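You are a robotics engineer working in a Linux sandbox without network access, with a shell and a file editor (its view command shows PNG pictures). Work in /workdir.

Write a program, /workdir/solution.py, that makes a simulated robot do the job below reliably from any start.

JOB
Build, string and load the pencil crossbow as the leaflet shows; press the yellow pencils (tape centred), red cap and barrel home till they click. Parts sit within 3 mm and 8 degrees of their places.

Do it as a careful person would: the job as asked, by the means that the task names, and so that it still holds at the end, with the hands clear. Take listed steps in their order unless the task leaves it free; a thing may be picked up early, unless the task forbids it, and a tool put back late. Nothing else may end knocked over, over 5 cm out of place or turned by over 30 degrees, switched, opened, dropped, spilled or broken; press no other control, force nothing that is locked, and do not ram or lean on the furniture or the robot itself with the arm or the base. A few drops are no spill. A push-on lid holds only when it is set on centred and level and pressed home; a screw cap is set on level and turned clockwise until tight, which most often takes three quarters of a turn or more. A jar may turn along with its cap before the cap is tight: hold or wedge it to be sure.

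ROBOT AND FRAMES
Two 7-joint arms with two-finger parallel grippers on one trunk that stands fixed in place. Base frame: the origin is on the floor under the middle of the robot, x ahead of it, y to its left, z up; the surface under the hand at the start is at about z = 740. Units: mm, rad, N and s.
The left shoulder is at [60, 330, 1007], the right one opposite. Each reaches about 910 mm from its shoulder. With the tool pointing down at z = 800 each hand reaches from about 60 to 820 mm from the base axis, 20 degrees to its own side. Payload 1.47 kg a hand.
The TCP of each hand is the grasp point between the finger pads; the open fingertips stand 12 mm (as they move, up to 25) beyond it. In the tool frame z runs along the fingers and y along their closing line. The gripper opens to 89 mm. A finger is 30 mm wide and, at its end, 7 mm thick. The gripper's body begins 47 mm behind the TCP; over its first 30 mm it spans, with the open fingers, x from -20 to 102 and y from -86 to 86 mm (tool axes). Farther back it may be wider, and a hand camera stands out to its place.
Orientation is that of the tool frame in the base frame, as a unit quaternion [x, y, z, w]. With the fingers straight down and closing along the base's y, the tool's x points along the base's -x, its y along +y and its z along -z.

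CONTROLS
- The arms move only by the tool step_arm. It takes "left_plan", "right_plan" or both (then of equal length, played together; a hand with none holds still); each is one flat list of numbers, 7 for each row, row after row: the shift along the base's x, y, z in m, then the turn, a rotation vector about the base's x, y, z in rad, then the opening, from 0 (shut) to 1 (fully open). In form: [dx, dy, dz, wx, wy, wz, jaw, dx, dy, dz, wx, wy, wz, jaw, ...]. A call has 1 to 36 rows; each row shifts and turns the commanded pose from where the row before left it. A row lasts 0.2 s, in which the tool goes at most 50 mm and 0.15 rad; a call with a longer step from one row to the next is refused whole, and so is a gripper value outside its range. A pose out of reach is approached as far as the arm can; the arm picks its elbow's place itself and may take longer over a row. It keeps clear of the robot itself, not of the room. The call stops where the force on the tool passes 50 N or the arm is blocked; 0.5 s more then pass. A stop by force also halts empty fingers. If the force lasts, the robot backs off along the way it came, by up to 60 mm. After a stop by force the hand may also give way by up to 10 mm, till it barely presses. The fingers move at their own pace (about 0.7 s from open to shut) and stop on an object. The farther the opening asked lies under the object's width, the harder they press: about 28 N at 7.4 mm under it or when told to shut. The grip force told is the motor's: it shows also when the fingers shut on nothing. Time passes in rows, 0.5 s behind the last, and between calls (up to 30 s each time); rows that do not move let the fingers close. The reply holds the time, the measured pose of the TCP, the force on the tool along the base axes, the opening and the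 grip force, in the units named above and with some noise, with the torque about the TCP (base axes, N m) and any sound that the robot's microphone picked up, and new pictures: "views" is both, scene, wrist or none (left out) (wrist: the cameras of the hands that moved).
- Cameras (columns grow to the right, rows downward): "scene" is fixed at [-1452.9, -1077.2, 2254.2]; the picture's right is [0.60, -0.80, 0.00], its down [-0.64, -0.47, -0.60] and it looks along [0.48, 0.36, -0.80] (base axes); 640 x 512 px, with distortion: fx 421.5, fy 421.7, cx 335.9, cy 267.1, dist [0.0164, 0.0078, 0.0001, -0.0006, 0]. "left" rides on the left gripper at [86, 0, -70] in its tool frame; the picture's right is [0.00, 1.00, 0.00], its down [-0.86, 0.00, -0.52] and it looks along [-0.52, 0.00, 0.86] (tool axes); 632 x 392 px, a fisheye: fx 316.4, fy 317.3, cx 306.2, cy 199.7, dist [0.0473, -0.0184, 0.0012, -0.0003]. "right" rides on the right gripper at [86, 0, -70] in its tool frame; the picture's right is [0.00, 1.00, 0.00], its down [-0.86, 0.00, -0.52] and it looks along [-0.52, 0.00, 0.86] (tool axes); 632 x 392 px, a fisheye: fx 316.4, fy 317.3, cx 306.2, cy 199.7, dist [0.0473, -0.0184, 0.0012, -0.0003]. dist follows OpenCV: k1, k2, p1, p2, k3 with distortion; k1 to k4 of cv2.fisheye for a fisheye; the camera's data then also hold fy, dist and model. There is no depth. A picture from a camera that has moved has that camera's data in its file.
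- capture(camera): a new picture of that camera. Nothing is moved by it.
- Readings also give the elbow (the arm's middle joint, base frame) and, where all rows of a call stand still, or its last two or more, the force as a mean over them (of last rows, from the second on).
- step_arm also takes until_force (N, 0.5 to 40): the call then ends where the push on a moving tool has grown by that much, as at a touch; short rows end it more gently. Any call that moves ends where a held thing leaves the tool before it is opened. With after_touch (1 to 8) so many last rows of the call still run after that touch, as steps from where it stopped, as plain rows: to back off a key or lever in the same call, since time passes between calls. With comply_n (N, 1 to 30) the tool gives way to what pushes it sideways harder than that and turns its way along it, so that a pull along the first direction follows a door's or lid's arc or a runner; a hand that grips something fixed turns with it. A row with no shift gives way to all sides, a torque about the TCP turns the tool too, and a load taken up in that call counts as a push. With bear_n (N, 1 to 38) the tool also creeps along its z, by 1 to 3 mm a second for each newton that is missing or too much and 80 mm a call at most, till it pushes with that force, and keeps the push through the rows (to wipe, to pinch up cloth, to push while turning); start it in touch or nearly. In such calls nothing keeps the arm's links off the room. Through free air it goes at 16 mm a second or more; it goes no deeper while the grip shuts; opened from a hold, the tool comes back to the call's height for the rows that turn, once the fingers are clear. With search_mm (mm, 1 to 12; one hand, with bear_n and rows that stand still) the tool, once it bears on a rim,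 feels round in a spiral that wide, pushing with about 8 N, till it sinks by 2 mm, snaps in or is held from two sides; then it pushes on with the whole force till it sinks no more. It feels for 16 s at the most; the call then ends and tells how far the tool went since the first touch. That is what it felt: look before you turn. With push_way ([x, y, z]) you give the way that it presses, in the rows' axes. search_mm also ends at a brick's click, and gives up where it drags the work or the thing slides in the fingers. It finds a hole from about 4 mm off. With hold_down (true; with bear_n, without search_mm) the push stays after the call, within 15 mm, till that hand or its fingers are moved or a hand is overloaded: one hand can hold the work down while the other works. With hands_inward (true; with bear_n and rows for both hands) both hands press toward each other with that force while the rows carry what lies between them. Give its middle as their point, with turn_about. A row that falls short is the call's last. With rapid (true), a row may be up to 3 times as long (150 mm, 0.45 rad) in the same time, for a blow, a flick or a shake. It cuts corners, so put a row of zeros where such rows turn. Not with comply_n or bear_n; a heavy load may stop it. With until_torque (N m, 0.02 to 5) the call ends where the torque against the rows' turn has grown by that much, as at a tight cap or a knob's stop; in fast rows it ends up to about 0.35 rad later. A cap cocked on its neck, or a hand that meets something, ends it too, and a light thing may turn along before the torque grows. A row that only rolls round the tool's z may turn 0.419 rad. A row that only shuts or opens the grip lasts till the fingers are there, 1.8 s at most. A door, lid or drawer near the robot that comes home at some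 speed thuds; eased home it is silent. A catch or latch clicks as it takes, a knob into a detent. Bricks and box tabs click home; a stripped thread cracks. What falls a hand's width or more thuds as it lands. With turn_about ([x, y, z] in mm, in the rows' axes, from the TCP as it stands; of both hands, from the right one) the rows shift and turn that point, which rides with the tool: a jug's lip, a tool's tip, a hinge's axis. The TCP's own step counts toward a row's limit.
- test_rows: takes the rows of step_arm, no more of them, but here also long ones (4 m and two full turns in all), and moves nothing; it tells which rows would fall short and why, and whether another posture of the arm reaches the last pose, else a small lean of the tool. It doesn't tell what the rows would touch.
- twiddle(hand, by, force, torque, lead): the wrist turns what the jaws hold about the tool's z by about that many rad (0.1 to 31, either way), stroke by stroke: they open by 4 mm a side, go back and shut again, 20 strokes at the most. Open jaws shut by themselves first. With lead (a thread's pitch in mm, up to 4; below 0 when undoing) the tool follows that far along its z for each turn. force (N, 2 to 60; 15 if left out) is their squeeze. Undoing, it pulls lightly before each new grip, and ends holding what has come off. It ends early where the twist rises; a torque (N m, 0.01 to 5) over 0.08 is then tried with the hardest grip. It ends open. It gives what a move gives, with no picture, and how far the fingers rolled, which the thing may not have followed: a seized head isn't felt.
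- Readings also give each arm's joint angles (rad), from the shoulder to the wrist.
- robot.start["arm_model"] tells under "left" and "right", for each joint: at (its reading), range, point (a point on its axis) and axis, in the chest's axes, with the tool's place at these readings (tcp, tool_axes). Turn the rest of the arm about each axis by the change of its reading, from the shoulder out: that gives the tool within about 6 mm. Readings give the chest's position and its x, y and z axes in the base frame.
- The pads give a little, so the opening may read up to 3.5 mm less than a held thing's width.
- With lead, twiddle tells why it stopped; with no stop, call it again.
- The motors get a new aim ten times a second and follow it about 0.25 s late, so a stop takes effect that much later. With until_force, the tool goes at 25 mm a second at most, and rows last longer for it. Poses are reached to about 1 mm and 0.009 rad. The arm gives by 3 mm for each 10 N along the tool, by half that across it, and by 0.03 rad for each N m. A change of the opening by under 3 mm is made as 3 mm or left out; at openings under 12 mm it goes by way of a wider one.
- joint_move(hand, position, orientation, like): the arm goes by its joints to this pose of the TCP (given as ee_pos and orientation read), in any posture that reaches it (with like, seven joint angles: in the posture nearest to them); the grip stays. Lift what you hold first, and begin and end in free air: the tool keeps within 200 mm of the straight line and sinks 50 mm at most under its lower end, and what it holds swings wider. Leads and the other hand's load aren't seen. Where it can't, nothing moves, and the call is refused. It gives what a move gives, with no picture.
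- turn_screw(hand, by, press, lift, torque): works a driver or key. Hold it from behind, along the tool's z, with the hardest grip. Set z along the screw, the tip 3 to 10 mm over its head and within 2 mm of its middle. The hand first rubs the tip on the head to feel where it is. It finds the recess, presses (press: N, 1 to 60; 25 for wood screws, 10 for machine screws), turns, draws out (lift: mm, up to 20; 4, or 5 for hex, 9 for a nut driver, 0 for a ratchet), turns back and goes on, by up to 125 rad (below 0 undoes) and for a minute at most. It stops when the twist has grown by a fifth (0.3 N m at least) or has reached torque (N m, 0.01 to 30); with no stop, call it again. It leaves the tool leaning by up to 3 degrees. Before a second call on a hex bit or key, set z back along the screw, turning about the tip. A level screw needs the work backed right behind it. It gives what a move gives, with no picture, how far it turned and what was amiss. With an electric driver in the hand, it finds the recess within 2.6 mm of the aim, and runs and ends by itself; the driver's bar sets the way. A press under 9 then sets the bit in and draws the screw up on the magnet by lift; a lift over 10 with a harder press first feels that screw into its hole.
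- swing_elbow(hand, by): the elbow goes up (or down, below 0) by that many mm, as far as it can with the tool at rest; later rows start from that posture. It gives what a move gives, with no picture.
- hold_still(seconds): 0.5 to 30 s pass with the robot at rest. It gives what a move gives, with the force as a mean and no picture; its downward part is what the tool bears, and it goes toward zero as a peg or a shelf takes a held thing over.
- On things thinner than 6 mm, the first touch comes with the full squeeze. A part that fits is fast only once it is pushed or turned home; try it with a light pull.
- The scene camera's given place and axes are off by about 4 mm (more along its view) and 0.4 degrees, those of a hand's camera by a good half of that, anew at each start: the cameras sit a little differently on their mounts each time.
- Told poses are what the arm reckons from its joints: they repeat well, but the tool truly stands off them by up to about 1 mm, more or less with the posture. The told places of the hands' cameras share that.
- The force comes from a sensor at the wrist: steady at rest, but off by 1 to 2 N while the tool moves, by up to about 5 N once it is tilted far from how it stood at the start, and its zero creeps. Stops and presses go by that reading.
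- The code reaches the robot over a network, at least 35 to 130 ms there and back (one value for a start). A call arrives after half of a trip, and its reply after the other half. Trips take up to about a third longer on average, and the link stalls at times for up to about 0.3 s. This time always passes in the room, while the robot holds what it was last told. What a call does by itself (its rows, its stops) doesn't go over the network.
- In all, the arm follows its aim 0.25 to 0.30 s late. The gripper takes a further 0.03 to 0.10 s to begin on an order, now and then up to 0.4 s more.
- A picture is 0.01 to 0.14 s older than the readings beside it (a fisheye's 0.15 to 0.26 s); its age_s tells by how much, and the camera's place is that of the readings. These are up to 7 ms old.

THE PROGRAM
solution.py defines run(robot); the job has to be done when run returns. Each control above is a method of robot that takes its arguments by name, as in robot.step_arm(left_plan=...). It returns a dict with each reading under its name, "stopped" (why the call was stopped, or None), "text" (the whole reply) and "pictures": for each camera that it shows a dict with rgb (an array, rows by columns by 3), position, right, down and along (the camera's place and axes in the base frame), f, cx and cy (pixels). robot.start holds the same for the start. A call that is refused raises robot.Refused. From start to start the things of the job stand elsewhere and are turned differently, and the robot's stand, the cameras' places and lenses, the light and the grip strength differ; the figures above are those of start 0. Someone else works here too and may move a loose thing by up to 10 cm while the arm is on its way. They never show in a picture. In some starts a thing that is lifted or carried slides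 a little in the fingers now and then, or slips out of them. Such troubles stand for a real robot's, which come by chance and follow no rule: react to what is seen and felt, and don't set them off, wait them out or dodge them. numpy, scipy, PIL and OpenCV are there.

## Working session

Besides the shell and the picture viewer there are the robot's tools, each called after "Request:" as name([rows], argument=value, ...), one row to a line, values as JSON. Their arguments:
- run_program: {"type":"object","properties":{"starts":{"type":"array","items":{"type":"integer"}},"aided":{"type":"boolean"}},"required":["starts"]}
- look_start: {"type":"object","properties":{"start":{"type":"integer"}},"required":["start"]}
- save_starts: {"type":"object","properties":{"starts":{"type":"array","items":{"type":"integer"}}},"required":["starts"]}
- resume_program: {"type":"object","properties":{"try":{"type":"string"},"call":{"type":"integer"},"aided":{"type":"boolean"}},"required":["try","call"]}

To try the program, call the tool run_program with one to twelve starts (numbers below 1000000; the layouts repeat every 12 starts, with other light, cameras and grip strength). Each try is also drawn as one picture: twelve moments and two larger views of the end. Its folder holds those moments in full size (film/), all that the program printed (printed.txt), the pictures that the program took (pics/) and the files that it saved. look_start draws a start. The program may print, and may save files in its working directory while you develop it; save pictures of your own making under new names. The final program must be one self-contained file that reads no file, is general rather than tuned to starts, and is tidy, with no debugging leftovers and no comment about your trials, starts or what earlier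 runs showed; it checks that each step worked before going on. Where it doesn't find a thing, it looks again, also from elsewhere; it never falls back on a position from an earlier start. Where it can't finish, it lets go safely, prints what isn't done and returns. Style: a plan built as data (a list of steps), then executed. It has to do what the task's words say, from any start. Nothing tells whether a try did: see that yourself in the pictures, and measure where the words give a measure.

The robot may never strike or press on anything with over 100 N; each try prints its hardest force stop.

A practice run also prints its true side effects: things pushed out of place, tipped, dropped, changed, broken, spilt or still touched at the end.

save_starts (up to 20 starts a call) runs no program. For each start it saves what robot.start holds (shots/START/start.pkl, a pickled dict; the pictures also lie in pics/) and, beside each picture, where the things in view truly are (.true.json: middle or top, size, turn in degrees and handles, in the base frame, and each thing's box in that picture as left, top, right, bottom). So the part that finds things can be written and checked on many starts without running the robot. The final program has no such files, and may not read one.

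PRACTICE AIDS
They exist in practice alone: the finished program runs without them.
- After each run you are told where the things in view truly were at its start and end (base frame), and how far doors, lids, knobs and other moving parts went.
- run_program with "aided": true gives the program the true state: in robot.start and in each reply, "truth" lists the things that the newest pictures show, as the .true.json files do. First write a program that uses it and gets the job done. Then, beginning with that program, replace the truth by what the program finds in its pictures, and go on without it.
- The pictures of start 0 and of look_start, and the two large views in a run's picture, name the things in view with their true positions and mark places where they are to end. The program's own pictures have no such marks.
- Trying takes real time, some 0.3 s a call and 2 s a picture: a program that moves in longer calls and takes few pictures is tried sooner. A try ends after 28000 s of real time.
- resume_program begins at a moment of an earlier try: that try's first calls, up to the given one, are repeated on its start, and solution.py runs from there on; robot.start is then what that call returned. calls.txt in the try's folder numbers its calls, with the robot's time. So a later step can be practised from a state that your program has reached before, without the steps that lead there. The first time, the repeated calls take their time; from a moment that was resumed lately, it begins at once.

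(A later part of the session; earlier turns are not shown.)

```bash
cd /workdir; ls; wc -l src/*; cat src/g_grasp.py
```

```text
bak
cal0.pkl
cam.py
dev.py
dry.py
e1.py
ed.py
fj.py
fj2.py
fj3.py
fp.py
hx.py
jig.pkl
kin.py
leaf.py
lg.sh
lib0.py
m1.py
m2.py
m3.py
mk.py
mkfit.py
mr.pkl
p1.py
pics
q.py
r1.py
r2.py
r3.py
r4.py
resume.txt
rg.py
runs
shots
show.py
sl.py
solution.py
src
st1.py
start0
t.py
t2.py
t3.py
t4.py
t5.py
t6.py
v
x0.py
x1.py
x2.py
   183 src/a_geom.py
   126 src/b_models.py
   326 src/c_fit.py
   393 src/d_find.py
   214 src/e_arm.py
   297 src/f_cell.py
   459 src/g_grasp.py
   647 src/h_steps.py
  2645 total
# ---------------------------------------------------------------- choosing a grip

# Pairs of faces to grip by: their middle, the axis across them, their distance and their half sizes.
# A part is built in only by the pairs that close along its y.
FACES = {
    "saddle": [((0, 0, 9.75), 1, 28, (14, 0, 9.75))],
    "cap": [((0, 0, 4.6), 1, 34.2, (17.1, 0, 4.6)), ((19.05, 0, 7.55), 0, 72.3, (0, 7.4, 3))],
    "band": [((0, 0, 0), 1, 21.8, (7.1, 0, 6.1)), ((0, 0, 0), 0, 14.2, (0, 10.9, 6.1))],
    "peg": [((0, 0, 0), 1, 21.7, (12.8, 0, 6.1)), ((-8.25, 0, 12.25), 0, 71.9, (0, 4.65, 8.5))],
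    "tip": [((0, 0, 0), 1, 23, (11.5, 0, 6.7)), ((0, 0, 0), 0, 23, (0, 11.5, 6.7)), ((5, 0, 0), 2, 13.4, (6, 11.5, 0))],
    "yellow": [((x, 0, 0), 1, 8, (12, 0, 1.5)) for x in (-72, 72, -75, 75, -58, 58, 0)],
    "green": [((x, 0, 0), 1, 8, (12, 0, 1.5)) for x in (15, 8, 22, -50, -72)],
    "barrel": [((x, 0, 0), 1, 8, (12, 0, 1.5)) for x in (0, 3, 25)],
    "dart": [((-19, 0, 0), 1, 3, (12, 0, 1))],
}
# A point that the camera should see ahead of the fingers, and the cost of a grip that hides it
WATCHED = {"yellow": ((0, 0, 0), 1.5), "dart": ((-75, 0, 0), 5)}
MOST_LEAN = 62
APPROACH = 35.0
RELEASE = 6.0
SQUASH = {"tip": 0.35}  # the share of its width by which a part may give in a grip

Grip = collections.namedtuple("Grip", "tool width cost")
# The poses that a part has to be held in, the last being where it is let go, from at most `drop` above it.
Seat = collections.namedtuple("Seat", "poses hands drop cost")
Choice = collections.namedtuple("Choice", "cost arm part T grip opening seat drop")


@functools.lru_cache(None)
def grips(kind, final):
    """Tool poses in a part's frame. They cost more the less of the faces the pads cover."""
    found = []
    depths = (5, 4, 3.5, 3, 2.3) if kind in RODS else (7, 5.5, 4, 2.5, 1, -0.5, -2, -4)
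    sides = (0,) if kind in RODS + ("saddle",) else (0, 3, -3, 6, -6, 10, -10)
    for rank, (centre, axis, width, half) in enumerate(FACES[kind]):
        if final and axis != 1:
            continue
        y, end = np.eye(3)[axis], fingertip(width)
        face = centre + np.unique(grid(1, 1, 1, step=0.25) * half, axis=0)
        for sign, pitch in itertools.product((1, -1), np.arange(0, 360, 7.5)):
            z = apply(turn(y, pitch), EX if axis == 2 else -EZ)
            base = pose(np.c_[np.cross(sign * y, z), sign * y, z], centre)
            local = apply(inverse(base), face)
            point, unseen = WATCHED.get(kind, (centre, 0))
            unseen *= apply(inverse(base), point)[0] < -20 and final
            for depth, side in itertools.product(depths, sides):
                covered = np.mean((np.abs(local[:, 0] - side) < 14.2) & (local[:, 2] < depth - 1.2))
                if covered > 0.3:
                    cost = 2.5 * (1 - covered) + 0.04 * abs(side) + 0.1 * rank + (5 - depth) / width * (kind in RODS)
                    found.append(Grip(base @ shift(side, 0, depth - end), width, cost + unseen))
    return found


def release_opening(width):
    return max(width + RELEASE, 14.0)


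def effort(hand, tools, drop=0.0):
    """How awkward each of many tool poses is for a hand, and how far its last joint is turned in them."""
    lean = np.degrees(np.arccos(np.clip(-tools[:, 2, 2], -1, 1)))
    wrist = tools[:, :3, 3] - WRIST * tools[:, :3, 2] - SHOULDER[hand]
    stretch, roll = np.linalg.norm(wrist, axis=1), wrap(heading(tools[:, :3, 0].T) - heading(wrist.T))
    cost = (lean / 25) ** 2 + (np.maximum(stretch - 660, 0) / 55) ** 2 + ramp(np.abs(roll), 145, 165)
    lowest = (tools[:, 2, :3] @ palm(30).corners.T).min(1) + tools[:, 2, 3] + drop
    return np.where((lean > MOST_LEAN) | (stretch > REACH) | (lowest < TABLE), np.inf, cost), roll


def choose(cell, part, seats, options, symmetries=None, usable=lambda index: True):
    """The best hand and grip with which to take a part and bring it to one of the seats, or None."""
    tools, widths, costs = (np.array(column) for column in zip(*options))
    poses = [part.T @ S for S in symmetries or SYMMETRIES[part.kind]]
    ranked = []
    for h, hand in enumerate(HANDS):
        for p, T in enumerate(poses):
            taking, roll = effort(hand, T @ tools)
            for failed in cell.spoilt:
                taking += 2 * (np.abs((T @ tools - failed)[:, :3] * [30, 30, 30, 1]).max((1, 2)) < 4)
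            index = np.flatnonzero(taking < np.inf)
            for s, seat in enumerate(seats):
                if hand in seat.hands:
                    placing, last_roll = effort(hand, seat.poses[-1] @ tools[index], seat.drop)
                    turning = np.abs(last_roll - roll[index]) / (120 if part.kind == "tip" else 400)
                    total = costs[index] + taking[index] + 1.5 * placing + turning + seat.cost
                    ranked.append(np.c_[total, np.tile([h, p, s], (len(index), 1)), index][total < np.inf])
    ranked = np.vstack(ranked + [np.zeros((0, 5))])

    @functools.lru_cache(None)
    def take(h, p, g):
        """The further cost of the opening and the room at the part, and that opening."""
        arm, T = cell.arms[HANDS[h]], raised(poses[p] @ tools[g], 1.5 * (part.kind in RODS))
        best = None
        for extra, play in ((0, 11), (0.3, 7), (0.8, 4.5)):
            opening = min(max(widths[g] + play, 14), FULL_OPENING)
            room = cell.room(arm, T, opening, 3, alone=True)
            if room > 1 and all(cell.room(arm, T @ shift(z=-back), opening, 3, alone=True) > 1 for back in (12, 24, APPROACH)):
                best = min(best or (np.inf,), (extra + 0.3 * (3 - room), opening))
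            if room >= 3:
                break
        if best and cell.room(arm, T, widths[g], 3, without=[part], alone=True) > 1.6 * (part.kind in RODS):
            if all(arm.chain.posture(U) is not None for U in (T, T @ shift(z=-APPROACH))):
                return best
        return None

    @functools.lru_cache(None)
    def put(h, s, g):
        """The further cost of the drop and the room at the seat, and that drop."""
        arm, held = cell.arms[HANDS[h]], [T @ tools[g] for T in seats[s].poses]
        for drop in np.arange(0, seats[s].drop + 0.1):
            room = 3
            for T in held[::-1]:
                room = cell.room(arm, raised(T, drop), release_opening(widths[g]), room, without=[part], alone=True) if room > 0 else room
            if room > (0.3 if drop else 1):
                if all(arm.chain.posture(T) is not None for T in held + [raised(held[0], 30)]):
                    return 0.25 * drop + 0.3 * (3 - room) * (drop == 0), drop
                break
        return None

    best = None
    for cost, *indices in ranked[np.argsort(ranked[:, 0])]:
        if best and cost > best.cost - 0.05 or put.cache_info().currsize > 2500:
            break
        h, p, s, g = map(int, indices)
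        if take(h, p, g) and put(h, s, g):
            cost += take(h, p, g)[0] + put(h, s, g)[0]
            if (best is None or cost < best.cost) and usable(s):
                best = Choice(cost, cell.arms[HANDS[h]], part, poses[p], options[g], take(h, p, g)[1], seats[s], put(h, s, g)[1])
    log("   choose", part.kind, len(options), len(ranked), take.cache_info().currsize, put.cache_info().currsize, DESCRIBE(best))
    return best


# ---------------------------------------------------------------- taking and letting go

def last_look(cell, arm, part, T):
    """How far sideways a part lies from the pose at which it is about to be gripped."""
    view, screens = arm.look(), cell.bodies([part])
    seen, rod = Part(part.kind, T, (1, 1, 1, 0.003, 0.003, 0.003)), part.kind in RODS
    align(seen, [view], apply(pose(T[:3, :3]), grid(0, 4, 0)) if rod else grid(4, 4, 0), screens, most=None)
    for _ in range(2):
        fit([seen], [view], (3, 2, 1.5), screens, settle=False)
        ray = seen.middle() - view.eye()
        seen.T = shift(*ray * (T - seen.T)[2, 3] / ray[2]) @ seen.T
    offset = (seen.T - T)[:3, 3]
    log("   last look", rel(T, seen.T), round(seen.score, 2), round(part.score, 2))
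    if seen.score < 0.5 * part.score or np.linalg.norm(offset) > 5:
        raise Failure(f"the {part.kind} is not where it was")
    return offset - rod * T[:3, 0] * (offset @ T[:3, 0])


def pick(cell, choice, lift=30):
    """Grips a part, after a last look at it, and lifts it."""
    arm, part, grip = choice.arm, choice.part, choice.grip
    cell.travel(arm, choice.T @ grip.tool @ shift(z=-APPROACH), choice.opening)
    target = shift(*last_look(cell, arm, part, choice.T)) @ choice.T @ grip.tool
    if not arm.move(target @ shift(z=-9), mm=5, until_force=3):
        arm.move(target, mm=1.5, until_force=3, rest=1)
    short = inverse(target) @ arm.tool()
    if short[2, 3] > -2.2:
        arm.settle(target @ shift(z=min(short[2, 3], 0) * bool(arm.rig.reply["stopped"])), 0.35)
        arm.set_jaw(0)
    log("   picked", rel(target, arm.tool()), "opening", arm.opening(), "width", grip.width, "force", arm.force())
    play = min(2.5, grip.width / 2)
    if arm.jaw or not -max(play, SQUASH.get(part.kind, 0) * grip.width) < arm.opening() - grip.width < play:
        cell.spoilt.append(target)
        arm.set_jaw(choice.opening)
        arm.move(target @ shift(z=-APPROACH), mm=10)
        raise Failure(f"the fingers did not get hold of the {part.kind}")
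    miss = (inverse(arm.tool()) @ target)[:3, 3]
    arm.load, arm.width = Part(part.kind, shift(miss[0], 0, miss[2]) @ inverse(grip.tool), hand=arm.hand), grip.width
    cell.loose.remove(part)
    if lift:
        start = arm.tool()
        stopped = arm.move(raised(start, 12), mm=3, until_force=6)
        cell.check_load(arm)
        if stopped and arm.tool()[2, 3] < start[2, 3] + 8:
            arm.move(start, mm=3)
            let_go(cell, arm)
            raise Failure(f"the {part.kind} is stuck")
        arm.lift(lift - 12)
        cell.check_load(arm)


def let_go(cell, arm):
    """Opens the fingers a little and draws them up. Gives the part, where it was left."""
    cell.check_load(arm)
    part, arm.load = Part(arm.load.kind, arm.tool() @ arm.load.T), None
    cell.loose.append(part)
    arm.set_jaw(release_opening(arm.width))
    arm.lift(APPROACH)
    return part


def holding(arm, T):
    """The tool pose that puts the load at a pose."""
    return T @ inverse(arm.load.T)


def carry_over(cell, arm, T):
    """Brings the load to a pose from above."""
    target = holding(arm, T)
    cell.travel(arm, lifted(arm.hand, target, target[2, 3] + 25))
    arm.move(target, mm=9, rest=2)
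    cell.check_load(arm)


def sight_load(cell, arm):
    """Finds the jig, and how the load sits in the fingers, in one picture. Gives that view."""
    view, load = arm.look(), arm.load
    if not cell.refit("jig", [view], [load]) and not cell.refit("jig", [view], [load], reach=12):
        raise Failure("the jig is not where it was")
    steady = Part(load.kind, load.T, (0.8, 0.15, 0.25, 0.002, 0.004, 0.002), arm.hand)
    if load.kind not in RODS:
        align(steady, [view], grid(2, 0, 0, step=0.25), most=None)
    fit([steady], [view], (3, 2, 1.5), settle=False)
    pivot, slid = shift(z=fingertip(arm.width) - 5), []
    for pitch in (0, 5, -5, 11, -11, 18, -18, 26, -26):
        slid.append(Part(load.kind, pivot @ turn(EY, pitch) @ inverse(pivot) @ load.T, (3, 0.15, 1.5, 0.002, 0.05, 0.002), arm.hand))
        slid[-1].agreement = align(slid[-1], [view], grid(10, 0, 8) + [0, 0, 3], most=None)
    slid = [fit([part], [view], (4, 3, 2, 1.5), settle=False) for part in sorted(slid, key=lambda part: -part.agreement)[:3]]
    for part in slid:
        distance, degrees = apart(pivot, part.T @ inverse(load.T) @ pivot)
        part.merit = part.score - 0.015 * distance - 0.005 * degrees
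    slid = max(slid, key=lambda part: part.merit)
    log("   in hand", rel(load.T, steady.T), round(steady.score, 2), "slid", rel(load.T, slid.T), round(slid.score, 2), TRUTH(Part(load.kind, arm.tool() @ steady.T)))
    best = slid if slid.merit > steady.score + 0.09 else steady
    if best.score < 0.9 * LEAST_SCORE["peg" if load.kind in RODS else load.kind]:
        raise Failure(f"the {load.kind} does not sit in the fingers as it should")
    arm.load = best
    return view


def lower(cell, arm, T, below=1.0):
    """Sets the load down gently at a pose, or on whatever it meets before."""
    target = holding(arm, T)
    if not arm.move(raised(target, 7), mm=3, until_force=4):
        arm.settle(raised(target, 7))
        arm.move(raised(target, -below), mm=1, until_force=2)
    log("   lowered", rel(T, arm.tool() @ arm.load.T), arm.rig.reply["stopped"] and "touch")
    cell.check_load(arm)


# ---------------------------------------------------------------- setting a part down to take it anew

def free_places(cell, part):
    """Two places on the tray with room around them, the better first."""
    tray = cell.furniture["tray"]
    places = apply(tray.T, grid(60, 90, 0, step=15) + [0, 0, BOARD])
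    things = [apply(b.T, b.shape.skin) for b in cell.loose if b is not part]
    things = np.vstack(things + [apply(tray.T, np.vstack(tray.shape.pieces[1:]))])
    room = np.linalg.norm(places[:, None, :2] - things[:, :2], axis=2).min(1)
    stretch = np.linalg.norm(places[:, None, :2] - [s[:2] for s in SHOULDER.values()], axis=2).max(1)
    places = places[np.argsort(0.1 * stretch - np.minimum(room, 80))]
    return [places[0], next(place for place in places if np.linalg.norm(place - places[0]) > 70)]


def resting_on(kind, R, place):
    """The pose of a part that touches a level top, with its middle over a place."""
    R = pose(R[:3, :3])
    return shift(*place - np.r_[apply(R, SHAPES[kind].centre)[:2], apply(R, SHAPES[kind].corners)[:, 2].min()]) @ R


def staging_seats(cell, part):
    """Seats from which a part could be taken better: upright, about to fall upright, or at least nearer to upright."""
    tilt = min(angle(part.T[:3, :3] @ S[:3, 2], EZ) for S in SYMMETRIES[part.kind])
    stands = [(np.eye(4), 0)] + [(turn(axis, a), 1 + (a / 14) ** 2) for axis in (EX, EY) for a in (-27, -14, 14, 27) if tilt > 40]
    stands += [(R, 25) for R in resting_attitudes(part.kind) if 40 < angle(R[:3, 2], EZ) < tilt - 30 and part.kind not in RODS]
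    seats = []
    for (rank, place), (R, cost), yaw in itertools.product(enumerate(free_places(cell, part)), stands, range(0, 360, 30)):
        T = resting_on(part.kind, turn(EZ, yaw) @ R, place)
        if clearance(Part(part.kind, raised(T, 4)), cell.bodies([part]), 3) >= 3:
            seats.append(Seat([T], HANDS, 0, cost + 0.3 * rank))
    return seats


def set_down(cell, arm, T):
    carry_over(cell, arm, raised(T, 15))
    lower(cell, arm, T, 3)
    return let_go(cell, arm)


def restage(cell, part, seat):
    """Moves a part to where it can be taken for its seat."""
    @functools.lru_cache(None)
    def leads_on(index):
        T = seats[index].poses[0]
        if seats[index].cost > 20:
            return True
        foot = np.r_[apply(T, part.shape.centre)[:2], Part(part.kind, T).heights()[0]]
        staged = Part(part.kind, resting_on(part.kind, turn(EZ, heading(T[:3, 0])), foot))
        cell.loose[cell.loose.index(part)] = staged
        onward = choose(cell, staged, [seat], grips(part.kind, True))
        cell.loose[cell.loose.index(staged)] = part
        return onward is not None and onward.cost < 5

    seats = staging_seats(cell, part)
    choice = choose(cell, part, seats, grips(part.kind, False), usable=leads_on)
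    if choice is None:
        cell.misses += 1
        raise Failure(f"the {part.kind} can't be gripped as it lies")
    pick(cell, choice)
    return set_down(cell, choice.arm, choice.seat.poses[0])


def fetch(cell, part, seat):
    """Takes a loose part with a grip that suits its seat, setting it down on the way if need be."""
    for attempt in range(5):
        choice = choose(cell, part, [seat], grips(part.kind, True))
        if choice and (choice.cost < 6 + 2 * attempt or part.kind == "tip"):
            pick(cell, choice)
            return choice
        if part.kind == "tip":
            break
        part = cell.locate(part.kind, seat.hands, restage(cell, part, seat).middle())
    raise Failure(f"no grip on the {part.kind} suits its seat")


# ---------------------------------------------------------------- the tips and their string
#
# A string that is pinched against a tip's side ends up wound round the bow. So a tip is only taken for building in
# where it stands with the string running straight out between the fingers.

RING = np.array([-5.45, 0, 18.8])
STRING = 150.0  # from ring to ring when it is straight but not stretched
HANG = 170.0  # from the ring of a held tip down to the foot of the one that hangs from it
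LANDING, WAITING = (-78, -58, JIG_TOP), (-133, -63, JIG_TOP)  # where the second tip stands on the jig, at first and turned


def twin(cell, part):
    other = next((other for other in cell.bodies([part]) if other.kind == "tip"), None)
    if other is None:
        raise Failure("the other tip was not found")
    return other


def upright(part):
    return angle(part.T[:3, 2], EZ) < 20


def ring_at(R, point):
    """The pose of a tip whose ring is at a point."""
    return pose(R[:3, :3], point - R[:3, :3] @ RING)


def string_way(part, other):
    """The heading of the straight line to the other tip, counted from a tip's mouth."""
    return heading(apply(inverse(part.T) @ other.T, RING) - RING)


def arc(centre, bearings, slope, length):
    """Points round a centre, from bearing to bearing, at a slope above it."""
    legs = [np.linspace(a, a + wrap(b - a), 2 + int(abs(wrap(b - a)) / 25)) for a, b in zip(bearings, bearings[1:])]
    return [centre + apply(turn(EZ, b) @ turn(EY, -slope), [length, 0, 0]) for b in np.concatenate(legs)]


def carry_slowly(cell, arm, poses):
    """Carries the load through poses along straight legs, so that the string is led."""
    path = [lifted(arm.hand, holding(arm, T), 0) for T in poses[:-1]] + [holding(arm, poses[-1])]
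    if not cell.follow(arm, path, 4, mm=14, rad=0.09):
        turned = lifted(arm.hand, pose(path[0][:3, :3], arm.tool()[:3, 3]), arm.tool()[2, 3] + 20)
        joints = arm.chain.posture(turned)
        if joints is None or not arm.swing(turned, joints) or not cell.follow(arm, path, 2, mm=14, rad=0.09):
            raise Failure("the string can't be led that way")


def lead(cell, arm, bearings, slope, T):
    """Leads the held tip round the mounted one to a pose, facing it, with the string straight and above the work."""
    anchor = apply(twin(cell, arm.load).T, RING)
    bearings = [heading(apply(arm.tool() @ arm.load.T, RING) - anchor)] + [heading(cell.jig()[:3, 0]) + b for b in bearings]
    carry_slowly(cell, arm, [ring_at(turn(EZ, heading(anchor - p)), p) for p in arc(anchor, bearings, slope, STRING - 3)] + [T])


def stand_twin(cell, arm, R, place):
    """Lets the loose tip hang from the held one, which rights it and frees its string, and stands it on a place."""
    other, held = twin(cell, arm.load), arm.tool() @ arm.load.T
    ring, high = apply(other.T, RING), TABLE + 95 + HANG
    rising = [np.r_[apply(held, RING)[:2], max(ring[2] + 75, held[2, 3] + 25)], ring + 120 * EZ, np.r_[ring[:2], high]]
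    rising += 20 * unit((place - ring) * [1, 1, 0])
    above = lifted(arm.hand, holding(arm, ring_at(R, np.r_[place[:2], high])), 0) @ arm.load.T
    carry_slowly(cell, arm, [ring_at(held, point) for point in rising] + [above])
    other.T = ring_at(np.eye(4), place + 25.5 * EZ)
    arm.play(arm.still(12))
    arm.move(holding(arm, ring_at(R, place + (HANG - 25) * EZ)), mm=6, rest=2)
    cell.check_load(arm)
    return other


def spread_out(cell, arm, R, place):
    """Lays the held tip down well away from the loose one, however short that one hangs."""
    way = unit(arm.tool()[:3, 0] * [1, 1, 0])
    T = resting_on("tip", R, place - 70 * way)
    carry_slowly(cell, arm, [ring_at(R, place + 50 * way + HANG * EZ), raised(T, 40)])
    lower(cell, arm, T, 3)
    twin(cell, let_go(cell, arm)).T = resting_on("tip", np.eye(4), place + 20 * way)
    cell.combed = None


def comb(cell, arm):
    """Stands the loose tip on the tray, and lays the held one down behind its shut end."""
    R, place = arm.tool() @ arm.load.T, apply(cell.furniture["tray"].T, [0, 0, BOARD])
    other, yaw, views = stand_twin(cell, arm, R, place), stance(arm.tool())[6], []
    for bearings in ((yaw - 60, yaw - 60), (yaw - 60, yaw + 60)):
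        carry_slowly(cell, arm, [ring_at(R, point) for point in arc(apply(other.T, RING), bearings, 62, 120)])
        views.append(arm.look())
    found = cell.make_out(other, views, 45)
    log("   stood", found and (found.middle() - place, round(angle(found.T[:3, 2], EZ)), round(heading(found.T[:3, 0])), round(found.score, 2), TRUTH(found)))
    if found is None or not upright(found) or found.heights()[0] > place[2] + 5:
        return spread_out(cell, arm, R, place)
    other.T, behind = found.T, heading(found.T[:3, 0]) + 172
    ring = apply(other.T, RING)
    T = resting_on("tip", R, np.r_[arc(ring, (behind, behind), 0, 95)[0][:2], place[2]])
    points = arc(ring, (yaw + 60, behind), 62, 125) + arc(ring, (behind, behind), 35, 122)
    carry_slowly(cell, arm, [ring_at(R, point) for point in points] + [raised(T, 40)])
    lower(cell, arm, T, 3)
    let_go(cell, arm)
    cell.combed = other.middle()


def waiting_pose(cell, part):
    """The second tip's pose on the jig, facing the mounted one."""
    place = apply(cell.jig(), WAITING)
    return resting_on("tip", turn(EZ, heading(apply(twin(cell, part).T, RING) - place)), place)


def set_waiting(cell, arm):
    """Stands the second tip on the jig, having drawn the string off the shut end of the first."""
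    T = waiting_pose(cell, arm.load)
    lead(cell, arm, (190, 171), 30, raised(T, 15))
    lower(cell, arm, T, 3)
    cell.combed = let_go(cell, arm).middle()


def pin_grips(part, other):
    """Grips on an upright tip's pin, with which it can be turned while its string passes under the fingertips."""
    grasp = shift(RING[0], 0, 14) @ turn(EZ, string_way(part, other))
    leans = [(0, 0)] + [(toward, 10) for toward in range(0, 360, 60)]
    return [Grip(grasp @ leaning(yaw, *lean) @ shift(z=-fingertip(6)), 6.2, abs(np.sin(np.radians(yaw))))
            for yaw in range(0, 360, 15) for lean in leans]


def take_by_pin(cell, part):
    choice = choose(cell, part, [Seat([waiting_pose(cell, part)], HANDS, 0, 0)], pin_grips(part, twin(cell, part)))
    if choice:
        pick(cell, choice, 55)
    return choice and choice.arm


def take_anyhow(cell, parts):
    """Takes whichever of the loose tips is the easier to hold over the tray as it lies, if possible clear of its string."""
    place, choices = apply(cell.furniture["tray"].T, [0, 0, BOARD + 25]), []
    for part, other in (parts, parts[::-1]):
        string = unit(apply(inverse(part.T) @ other.T, RING) - RING)
        options = [grip._replace(cost=grip.cost + 1 + abs(grip.tool[:3, 1] @ string)) for grip in grips("tip", False)]
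        options += pin_grips(part, other) * bool(upright(part))
        choices.append(choose(cell, part, [Seat([resting_on("tip", part.T, place)], HANDS, 0, 0)], options))
    choice = min(filter(None, choices), key=lambda c: c.cost, default=None)
    if choice is None:
        cell.misses += 1
        raise Failure("neither tip can be gripped as it lies")
    pick(cell, choice)
    return choice.arm
```

```bash
cd /workdir; cat src/h_steps.py | head -330
```

```text
# ---------------------------------------------------------------- the crossbow as the leaflet shows it

# Each part's kind and its pose on the jig
SEATS = {
    "saddle": ("saddle", shift(0, 0, 48)),
    "first yellow pencil": ("yellow", shift(4.2, 0, 56.6) @ turn(EZ, 90)),
    "second yellow pencil": ("yellow", shift(-4.2, 0, 56.6) @ turn(EZ, 90)),
    "first green pencil": ("green", shift(-64, 4.2, 63.8)),
    "second green pencil": ("green", shift(-64, -4.2, 63.8)),
    "cap": ("cap", shift(0, 0, 62.1)),
    "right band": ("band", shift(0, -53.8, 56.6) @ turn(EZ, 90)),
    "left band": ("band", shift(0, 53.8, 56.6) @ turn(EZ, -90)),
    "peg": ("peg", shift(-141.5, 0, 63.8)),
    "barrel": ("barrel", shift(49.5, 0, 75.6)),
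    "right tip": ("tip", shift(0, -79.3, 56.6) @ turn(EZ, 90)),
    "left tip": ("tip", shift(0, 79.3, 56.6) @ turn(EZ, -90)),
    "dart": ("dart", shift(89.5, 0, 75.6)),
}

# How a part slides on: along or against its x, how far from its seat it meets its guides, where and how high
# it can be rested on them to feel their height, where the hand stops, the guides' kind, and the hands that can do it
Thread = collections.namedtuple("Thread", "sign entry rest rise stop guides hands")
THREADS = {
    "band": Thread(1, 40.8, 24, 9.56, 0, "yellow", ("right",)),
    "tip": Thread(1, 19.7, 6, 10.16, -1.5, "yellow", ("right",)),
    "peg": Thread(1, 22.7, 6, 9.56, -1.5, "green", ("left",)),
    "dart": Thread(-1, 79.7, 75, 5.4, 39, "barrel", HANDS),
}
# Where the fingertips press, on the jig, the heading of their closing line, their opening and the first force tried
Press = collections.namedtuple("Press", "point across opening force")
PRESSES = {
    "first yellow pencil": Press((0, 0, 60.8), 90, 38, 12),
    "second yellow pencil": Press((-14, 0, 60.8), 90, 38, 19),
    "cap": Press((-2.5, 0, 72.5), 0, 0, 27),
    "barrel": Press((32, 0, 79.6), 0, 0, 23),
}
# The parts that still lie unclipped when a part is laid on or beside them
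UNDER = {
    "first yellow pencil": ("saddle",),
    "second green pencil": ("first green pencil",),
    "cap": ("first green pencil", "second green pencil"),
}
ON_EDGE = 0.62  # a six-sided pencil that seems to lie higher by more than this does not lie on a flat side


def goal(cell, name):
    return cell.jig() @ SEATS[name][1]


def matched(part, T):
    """A part's pose, taken by that one of its symmetries which is nearest to another pose."""
    return min((part.T @ S for S in SYMMETRIES[part.kind]), key=lambda U: apart(U, T)[1])


def misplacement(part, T):
    """A part's offset from a pose in that pose's axes, and the angle between them."""
    U = matched(part, T)
    degrees = angle(U[:3, 0], T[:3, 0]) if part.kind in RODS else apart(U, T)[1]
    return apply(inverse(T), U[:3, 3]), degrees


def lined_up(part, T):
    """Whether a part has at most to be pushed along its x to be at a pose."""
    offset, degrees = misplacement(part, T)
    slides = part.kind in RODS or part.kind in THREADS
    return (abs(offset[0]) < (50 if slides else 2) and np.hypot(offset[1], 0.7 * offset[2]) < 2.2
            and degrees < (6 if part.kind in THREADS else 4))


def in_place(part, T, within=2.6):
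    return lined_up(part, T) and abs(misplacement(part, T)[0][0]) < within


def engaged(part, T):
    """Whether a part is on the rods that guide it to a pose."""
    thread, offset = THREADS[part.kind], apply(inverse(T), part.spot()[:3, 3]) - anchor(part.kind)
    return np.linalg.norm(offset[1:]) < thread.rise - 1.5 and -15 < -thread.sign * offset[0] < thread.entry


def adopt(cell, name, part):
    """Counts a loose part as built in, for the time being."""
    cell.loose.remove(part)
    cell.built[name], cell.unverified = Part(part.kind, matched(part, goal(cell, name))), name


def disown(cell, name):
    """Counts a part as loose again."""
    cell.loose.append(cell.built.pop(name))
    return cell.loose[-1]


def examine(cell, arm, name):
    """Finds a part that was built in, at its seat or some way off it along its x. Gives it as it was seen, or None."""
    part = cell.built[name]
    views = cell.inspect(arm, goal(cell, name)[:3, 3], ROD_VIEWS if part.kind in ("yellow", "green") else CHECK_VIEWS)
    if not cell.refit("jig", views):
        raise Failure("the jig is not where it was")
    T, screens = goal(cell, name), cell.bodies([part])
    spread = (3, 1, 1, 0.001 if part.kind in RODS else 0.03, 0.03, 0.03)
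    fits = [Part(part.kind, T @ shift(along), spread) for along in (0, misplacement(part, T)[0][0])]
    sweep(fits[1], views, 45 if part.kind in RODS else 10, screens)
    align(fits[1], views, apply(pose(T[:3, :3]), grid(2, 2, 2)), screens, most=None)
    fits = [judge(fit([seen], views, (4, 3, 2, 1.5), screens, settle=False), views, screens) for seen in fits]
    seen = max(fits, key=lambda seen: seen.merit - 0.01 * min(abs(misplacement(seen, T)[0][0]), 5))
    log("   verify", name, rel(T, seen.T), [round(float(p.score), 2) for p in fits], [round(float(p.merit), 2) for p in fits], TRUTH(seen))
    if not seen.convincing():
        cell.misses += 1
        return None
    part.T = T @ shift(*misplacement(seen, T)[0][:2]) if lined_up(seen, T) else seen.T
    return seen


def verify(cell, arm, name):
    """Looks whether a part sits in its place, and pushes it there if it has only to go along its x."""
    kind = SEATS[name][0]
    for pushes in range(3):
        seen, T = examine(cell, arm, name), goal(cell, name)
        if not seen:
            break
        if not lined_up(seen, T):
            if kind in THREADS and cell.attempt and engaged(seen, T):
                take_off(cell, name)
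            break
        within = (1.5 if kind == "green" else 2.1) + 0.55 * pushes + 0.3 * cell.attempt
        if kind == "yellow" and not pushes and misplacement(seen, T)[0][2] > ON_EDGE and in_place(seen, T, 4):
            arm = shove(cell, name, T @ shift(9))  # sliding to and fro lets it roll onto a side
        elif in_place(seen, T, min(within, 2.6)):
            cell.unverified = None
            return
        elif pushes < 2:
            arm = shove(cell, name, T) if kind in RODS else readjust(cell, name)
    raise Failure(f"the {name} is not in its place")


# ---------------------------------------------------------------- working with shut fingers

def upright_hand(cell, frames, opening, without):
    """The handiest arm, and its tool poses pointing down at some level frames, either way round, free and in reach."""
    options = []
    for arm, flip in itertools.product(cell.arms.values(), (0, 180)):
        poses = [T @ turn(EZ, flip) @ DOWN for T in frames]
        if all(cell.room(arm, T, opening, 2, without=without, alone=True) > 0.5 and arm.chain.posture(T) is not None for T in poses):
            distance, degrees = apart(arm.tool(), poses[0])
            options.append((effort(arm.hand, np.array(poses))[0].max() + distance / 400 + degrees / 400, arm, poses))
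    if not options:
        raise Failure("no hand can get there")
    return min(options, key=lambda option: option[0])[1:]


def shove(cell, name, T):
    """Pushes a rod by its end, with the fingers' edge, along its x to a pose. Gives the arm that did it."""
    part = cell.built[name]
    distance = misplacement(part, T)[0][0]
    end = part.shape.centre[0] + np.sign(distance) * (part.shape.half[0] + (15 if part.kind == "dart" else 16))
    height = fingertip(0) - (8 if part.kind == "dart" else 3)
    aside = 0 if part.kind in ("dart", "barrel") else 5 * np.sign(apply(inverse(T), cell.jig()[:3, 3])[1])
    frames = [T @ shift(end + distance + 5 * np.sign(distance), -aside, height + up) for up in (30, 0)] + [T @ shift(end, -aside, height)]
    arm, (above, start, finish) = upright_hand(cell, frames, 0, [part])
    cell.travel(arm, above, 0)
    if not arm.move(start, mm=4, until_force=2):
        arm.settle(start)
        back = shift(*T[:3, 0] * np.sign(distance) * 4)
        if abs(distance) < 4 or any(not arm.move(back @ finish, mm=2, until_force=3) for _ in range(4)):
            arm.move(finish, mm=0.6, until_force=2, rest=2)
        log("   shoved", rel(finish, arm.tool()), arm.rig.reply["stopped"] and "touch", arm.force())
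        arm.move(back @ arm.tool())
        part.T = T
    arm.lift(APPROACH)
    return arm


def hold_jig(cell, worker, tools):
    """Has the other hand hold the jig down, clear of the worker in all its poses."""
    arm, options = cell.rig.other(worker), []
    in_way = [Body(shape, T) for T in tools for shape in hand_shapes(30)]
    links = worker.chain.links(worker.joints())
    for spot, lean, yaw in itertools.product(lattice((-150, -120, -75, 52), (-68, -50, 50, 68)), (0, 15, 30, 40), range(0, 360, 45)):
        point = apply(cell.jig(), [*spot, JIG_TOP])
        away, inset = point - tools[-1][:3, 3], min(spot[0] + 165, 75 - spot[0]) + 87.5 - abs(spot[1])
        for toward in (heading(-away), arm.bearing(point))[:1 + bool(lean)]:
            R = leaning(yaw, toward, lean)
            T = shift(*point - np.r_[apply(R, [0, 0, fingertip(0)])[:2], apply(R, fingers(0).corners)[:, 2].min()]) @ R
            cost = 0.5 * effort(arm.hand, T[None])[0][0] + (250 / np.linalg.norm(away)) ** 2 + 70 / inset
            options.append((cost + 4 * sum(np.linalg.norm(T[:3, 3] - failed[:3, 3]) < 40 for failed in cell.spoilt), T))
    best = np.inf, None
    for cost, T in sorted(options, key=lambda option: option[0]):
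        if cost >= best[0]:
            break
        room = min(clearance(Body(shape, U), in_way, 60) for U in (raised(T, 30), raised(T, 70)) for shape in hand_shapes(0)[2:])
        cost += ((60 - room) / 15) ** 2
        way_down = (cell.room(arm, raised(T, up), 0, 9, without=[cell.furniture["jig"]] * (up < 9), alone=True) for up in (-2, 9, 25, 50))
        if room > 15 and cost < best[0] and all(free > 8 for free in way_down):
            postures = [arm.chain.posture(raised(T, up)) for up in (0, 110)]
            if all(joints is not None for joints in postures):
                cost += (max(190 - np.linalg.norm(arm.chain.links(postures[0])[:, None] - links, axis=2).min(), 0) / 25) ** 2
                cost += 3 * ramp(postures[0][3], 2.85, 3.0) + 2 * (postures[0][5] < 0)
                best = min(best, (cost, T), key=lambda option: option[0])
    T = best[1]
    if T is None:
        raise Failure("there is no room to hold the jig")
    log("   hold", round(best[0], 1), apply(inverse(cell.jig()) @ T, [0, 0, 24.6]), stance(T))
    cell.holder = arm
    cell.spoilt.append(T)
    cell.travel(arm, raised(T, 30), 0)
    arm.move(raised(T, 5), mm=5, until_force=3)
    if not arm.move(raised(T, -5), mm=1, until_force=3):
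        raise Failure("the holding hand did not find the jig")
    # Pushing straight down, the arm would also push the jig away from its shoulder.
    way = unit(0.55 * unit((SHOULDER[arm.hand] - T[:3, 3]) * [1, 1, 0]) - EZ)
    arm.play(arm.still(8), bear_n=min(24 + 3 * cell.attempt, 33), hold_down=True, push_way=way.tolist())
    cell.spoilt.pop()
    log("   held", rel(T, arm.tool()), arm.force())


def free_jig(cell):
    arm = cell.holder
    if arm:
        arm.lift(45)
        cell.park(arm)
        cell.holder = None


# ---------------------------------------------------------------- the steps

def open_seat(cell, name):
    """The seat of a part that is laid in from above. A rod may be dropped the last few millimetres."""
    return Seat([goal(cell, name)], HANDS, 11 * (SEATS[name][0] in RODS), 0)


def nestle(cell, arm, T):
    """Lowers the load into a seat, trying a little to each side where it lands on the rim. Gives how high it stays."""
    axes = unit(arm.tool()[:3, :2].T * [1, 1, 0])
    for aside in ((0, 0), (1, 0), (-1, 0), (2, 0), (-2, 0), (0, 1), (0, -1)):
        if any(aside):
            arm.lift(4)
        lower(cell, arm, shift(*aside @ axes) @ T)
        height = (arm.tool() - holding(arm, T))[2, 3]
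        if height < 3:
            break
    return height


def supported(cell, arm, name):
    """Whether the unclipped parts under a part are in their places. Those that are not count as loose again."""
    for below in UNDER.get(name, ()):
        if below in cell.built and not (examine(cell, arm, below) and in_place(cell.built[below], goal(cell, below), 6)):
            disown(cell, below)
    return all(below in cell.built for below in UNDER.get(name, ()))


def lay(cell, name):
    """Lays a part into its seat from above. After a mishap, what belongs under it is put right first."""
    kind = SEATS[name][0]
    part = cell.locate(kind, HANDS, goal(cell, name)[:3, 3])
    arm = cell.handiest(part.middle())
    if cell.attempt and not supported(cell, arm, name):
        if gap(part, Part(kind, goal(cell, name)), 15) < 15:
            restage(cell, part, open_seat(cell, name))
        for below in [below for below in UNDER[name] if below not in cell.built]:
            lay(cell, below)
        part = cell.locate(kind, HANDS, goal(cell, name)[:3, 3])
    if not lined_up(part, goal(cell, name)) or cell.attempt == 4:
        choice = fetch(cell, part, open_seat(cell, name))
        arm = choice.arm
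        carry_over(cell, arm, raised(goal(cell, name), max(choice.drop + 12, 18)))
        sight_load(cell, arm)
        T = raised(goal(cell, name), choice.drop)
        if cell.room(arm, raised(holding(arm, T), 3), arm.width) < 0 or not arm.reaches([holding(arm, T)]):
            raise Failure(f"the {name} has slid too far in the fingers")
        cell.clicks = cell.rig.clicks
        if nestle(cell, arm, T) > 3.5 + cell.attempt:
            raise Failure(f"the {name} does not go down into its seat")
        part = let_go(cell, arm)
        part.T = goal(cell, name)
    adopt(cell, name, part)
    verify(cell, arm, name)
    if not supported(cell, arm, name):
        disown(cell, name)
        raise Failure(f"what belongs under the {name} has moved")


def push_home(cell, name):
    """Presses on a part with the fingertips, harder and harder until it clicks. Gives the arm that did it."""
    point, across, opening, force = PRESSES[name]
    aside, clicks = (inverse(cell.jig()) @ cell.built[name].T - SEATS[name][1])[0, 3], cell.rig.clicks
    top = cell.jig() @ shift(*point) @ shift(aside, 0, fingertip(opening))
    frames = [raised(top, up) @ turn(EZ, across + 90) for up in (22, 4)]
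    arm, (above, near) = upright_hand(cell, frames, opening, [])
    cell.travel(arm, above, opening)
    if not arm.move(near, mm=5, until_force=3):
        arm.settle(near)
        arm.move(raised(near, -9), mm=1, until_force=3)
    for push in np.minimum(force + np.array([0, 7, 14]), 38):
        if cell.rig.clicks > clicks:
            break
        arm.move(raised(near, -30), mm=0.8, until_force=float(push))
        log("   pressed", push, rel(raised(near, -4), arm.tool()), arm.force(), cell.rig.clicks - clicks)
    arm.lift(APPROACH)
    return arm


def press(cell, name):
    """Presses a part home, unless it has clicked as it was laid."""
    if name not in cell.built:
        lay(cell, name)
    arm = push_home(cell, name) if cell.rig.clicks == cell.clicks else cell.handiest(goal(cell, name)[:3, 3])
    if cell.rig.clicks == cell.clicks:
        disown(cell, name)
        raise Failure(f"the {name} did not click")
    if not examine(cell, arm, name):
        raise Failure(f"the {name} was not made out")
    cell.clicks = cell.rig.clicks


def refasten(cell):
    """Presses the cap and the barrel home again, after a clip was heard to come undone."""
    for name in [name for name in ("cap", "barrel") if name in cell.built and cell.rig.undone]:
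        if not examine(cell, push_home(cell, name), name) or not lined_up(cell.built[name], goal(cell, name)):
            raise Failure(f"the {name} has come undone")
    cell.rig.undone = 0


def out_from(T, thread, distance, up=0.0):
    """The pose of a part that is still some way from its seat on its guides."""
    return raised(T @ shift(-thread.sign * distance), up)


def on_guides(cell, name, thread, view, screens):
    """A part's seat, moved sideways and turned onto the rods that guide it as the view shows them."""
    known = [part for part in cell.built.values() if part.kind == thread.guides]
```

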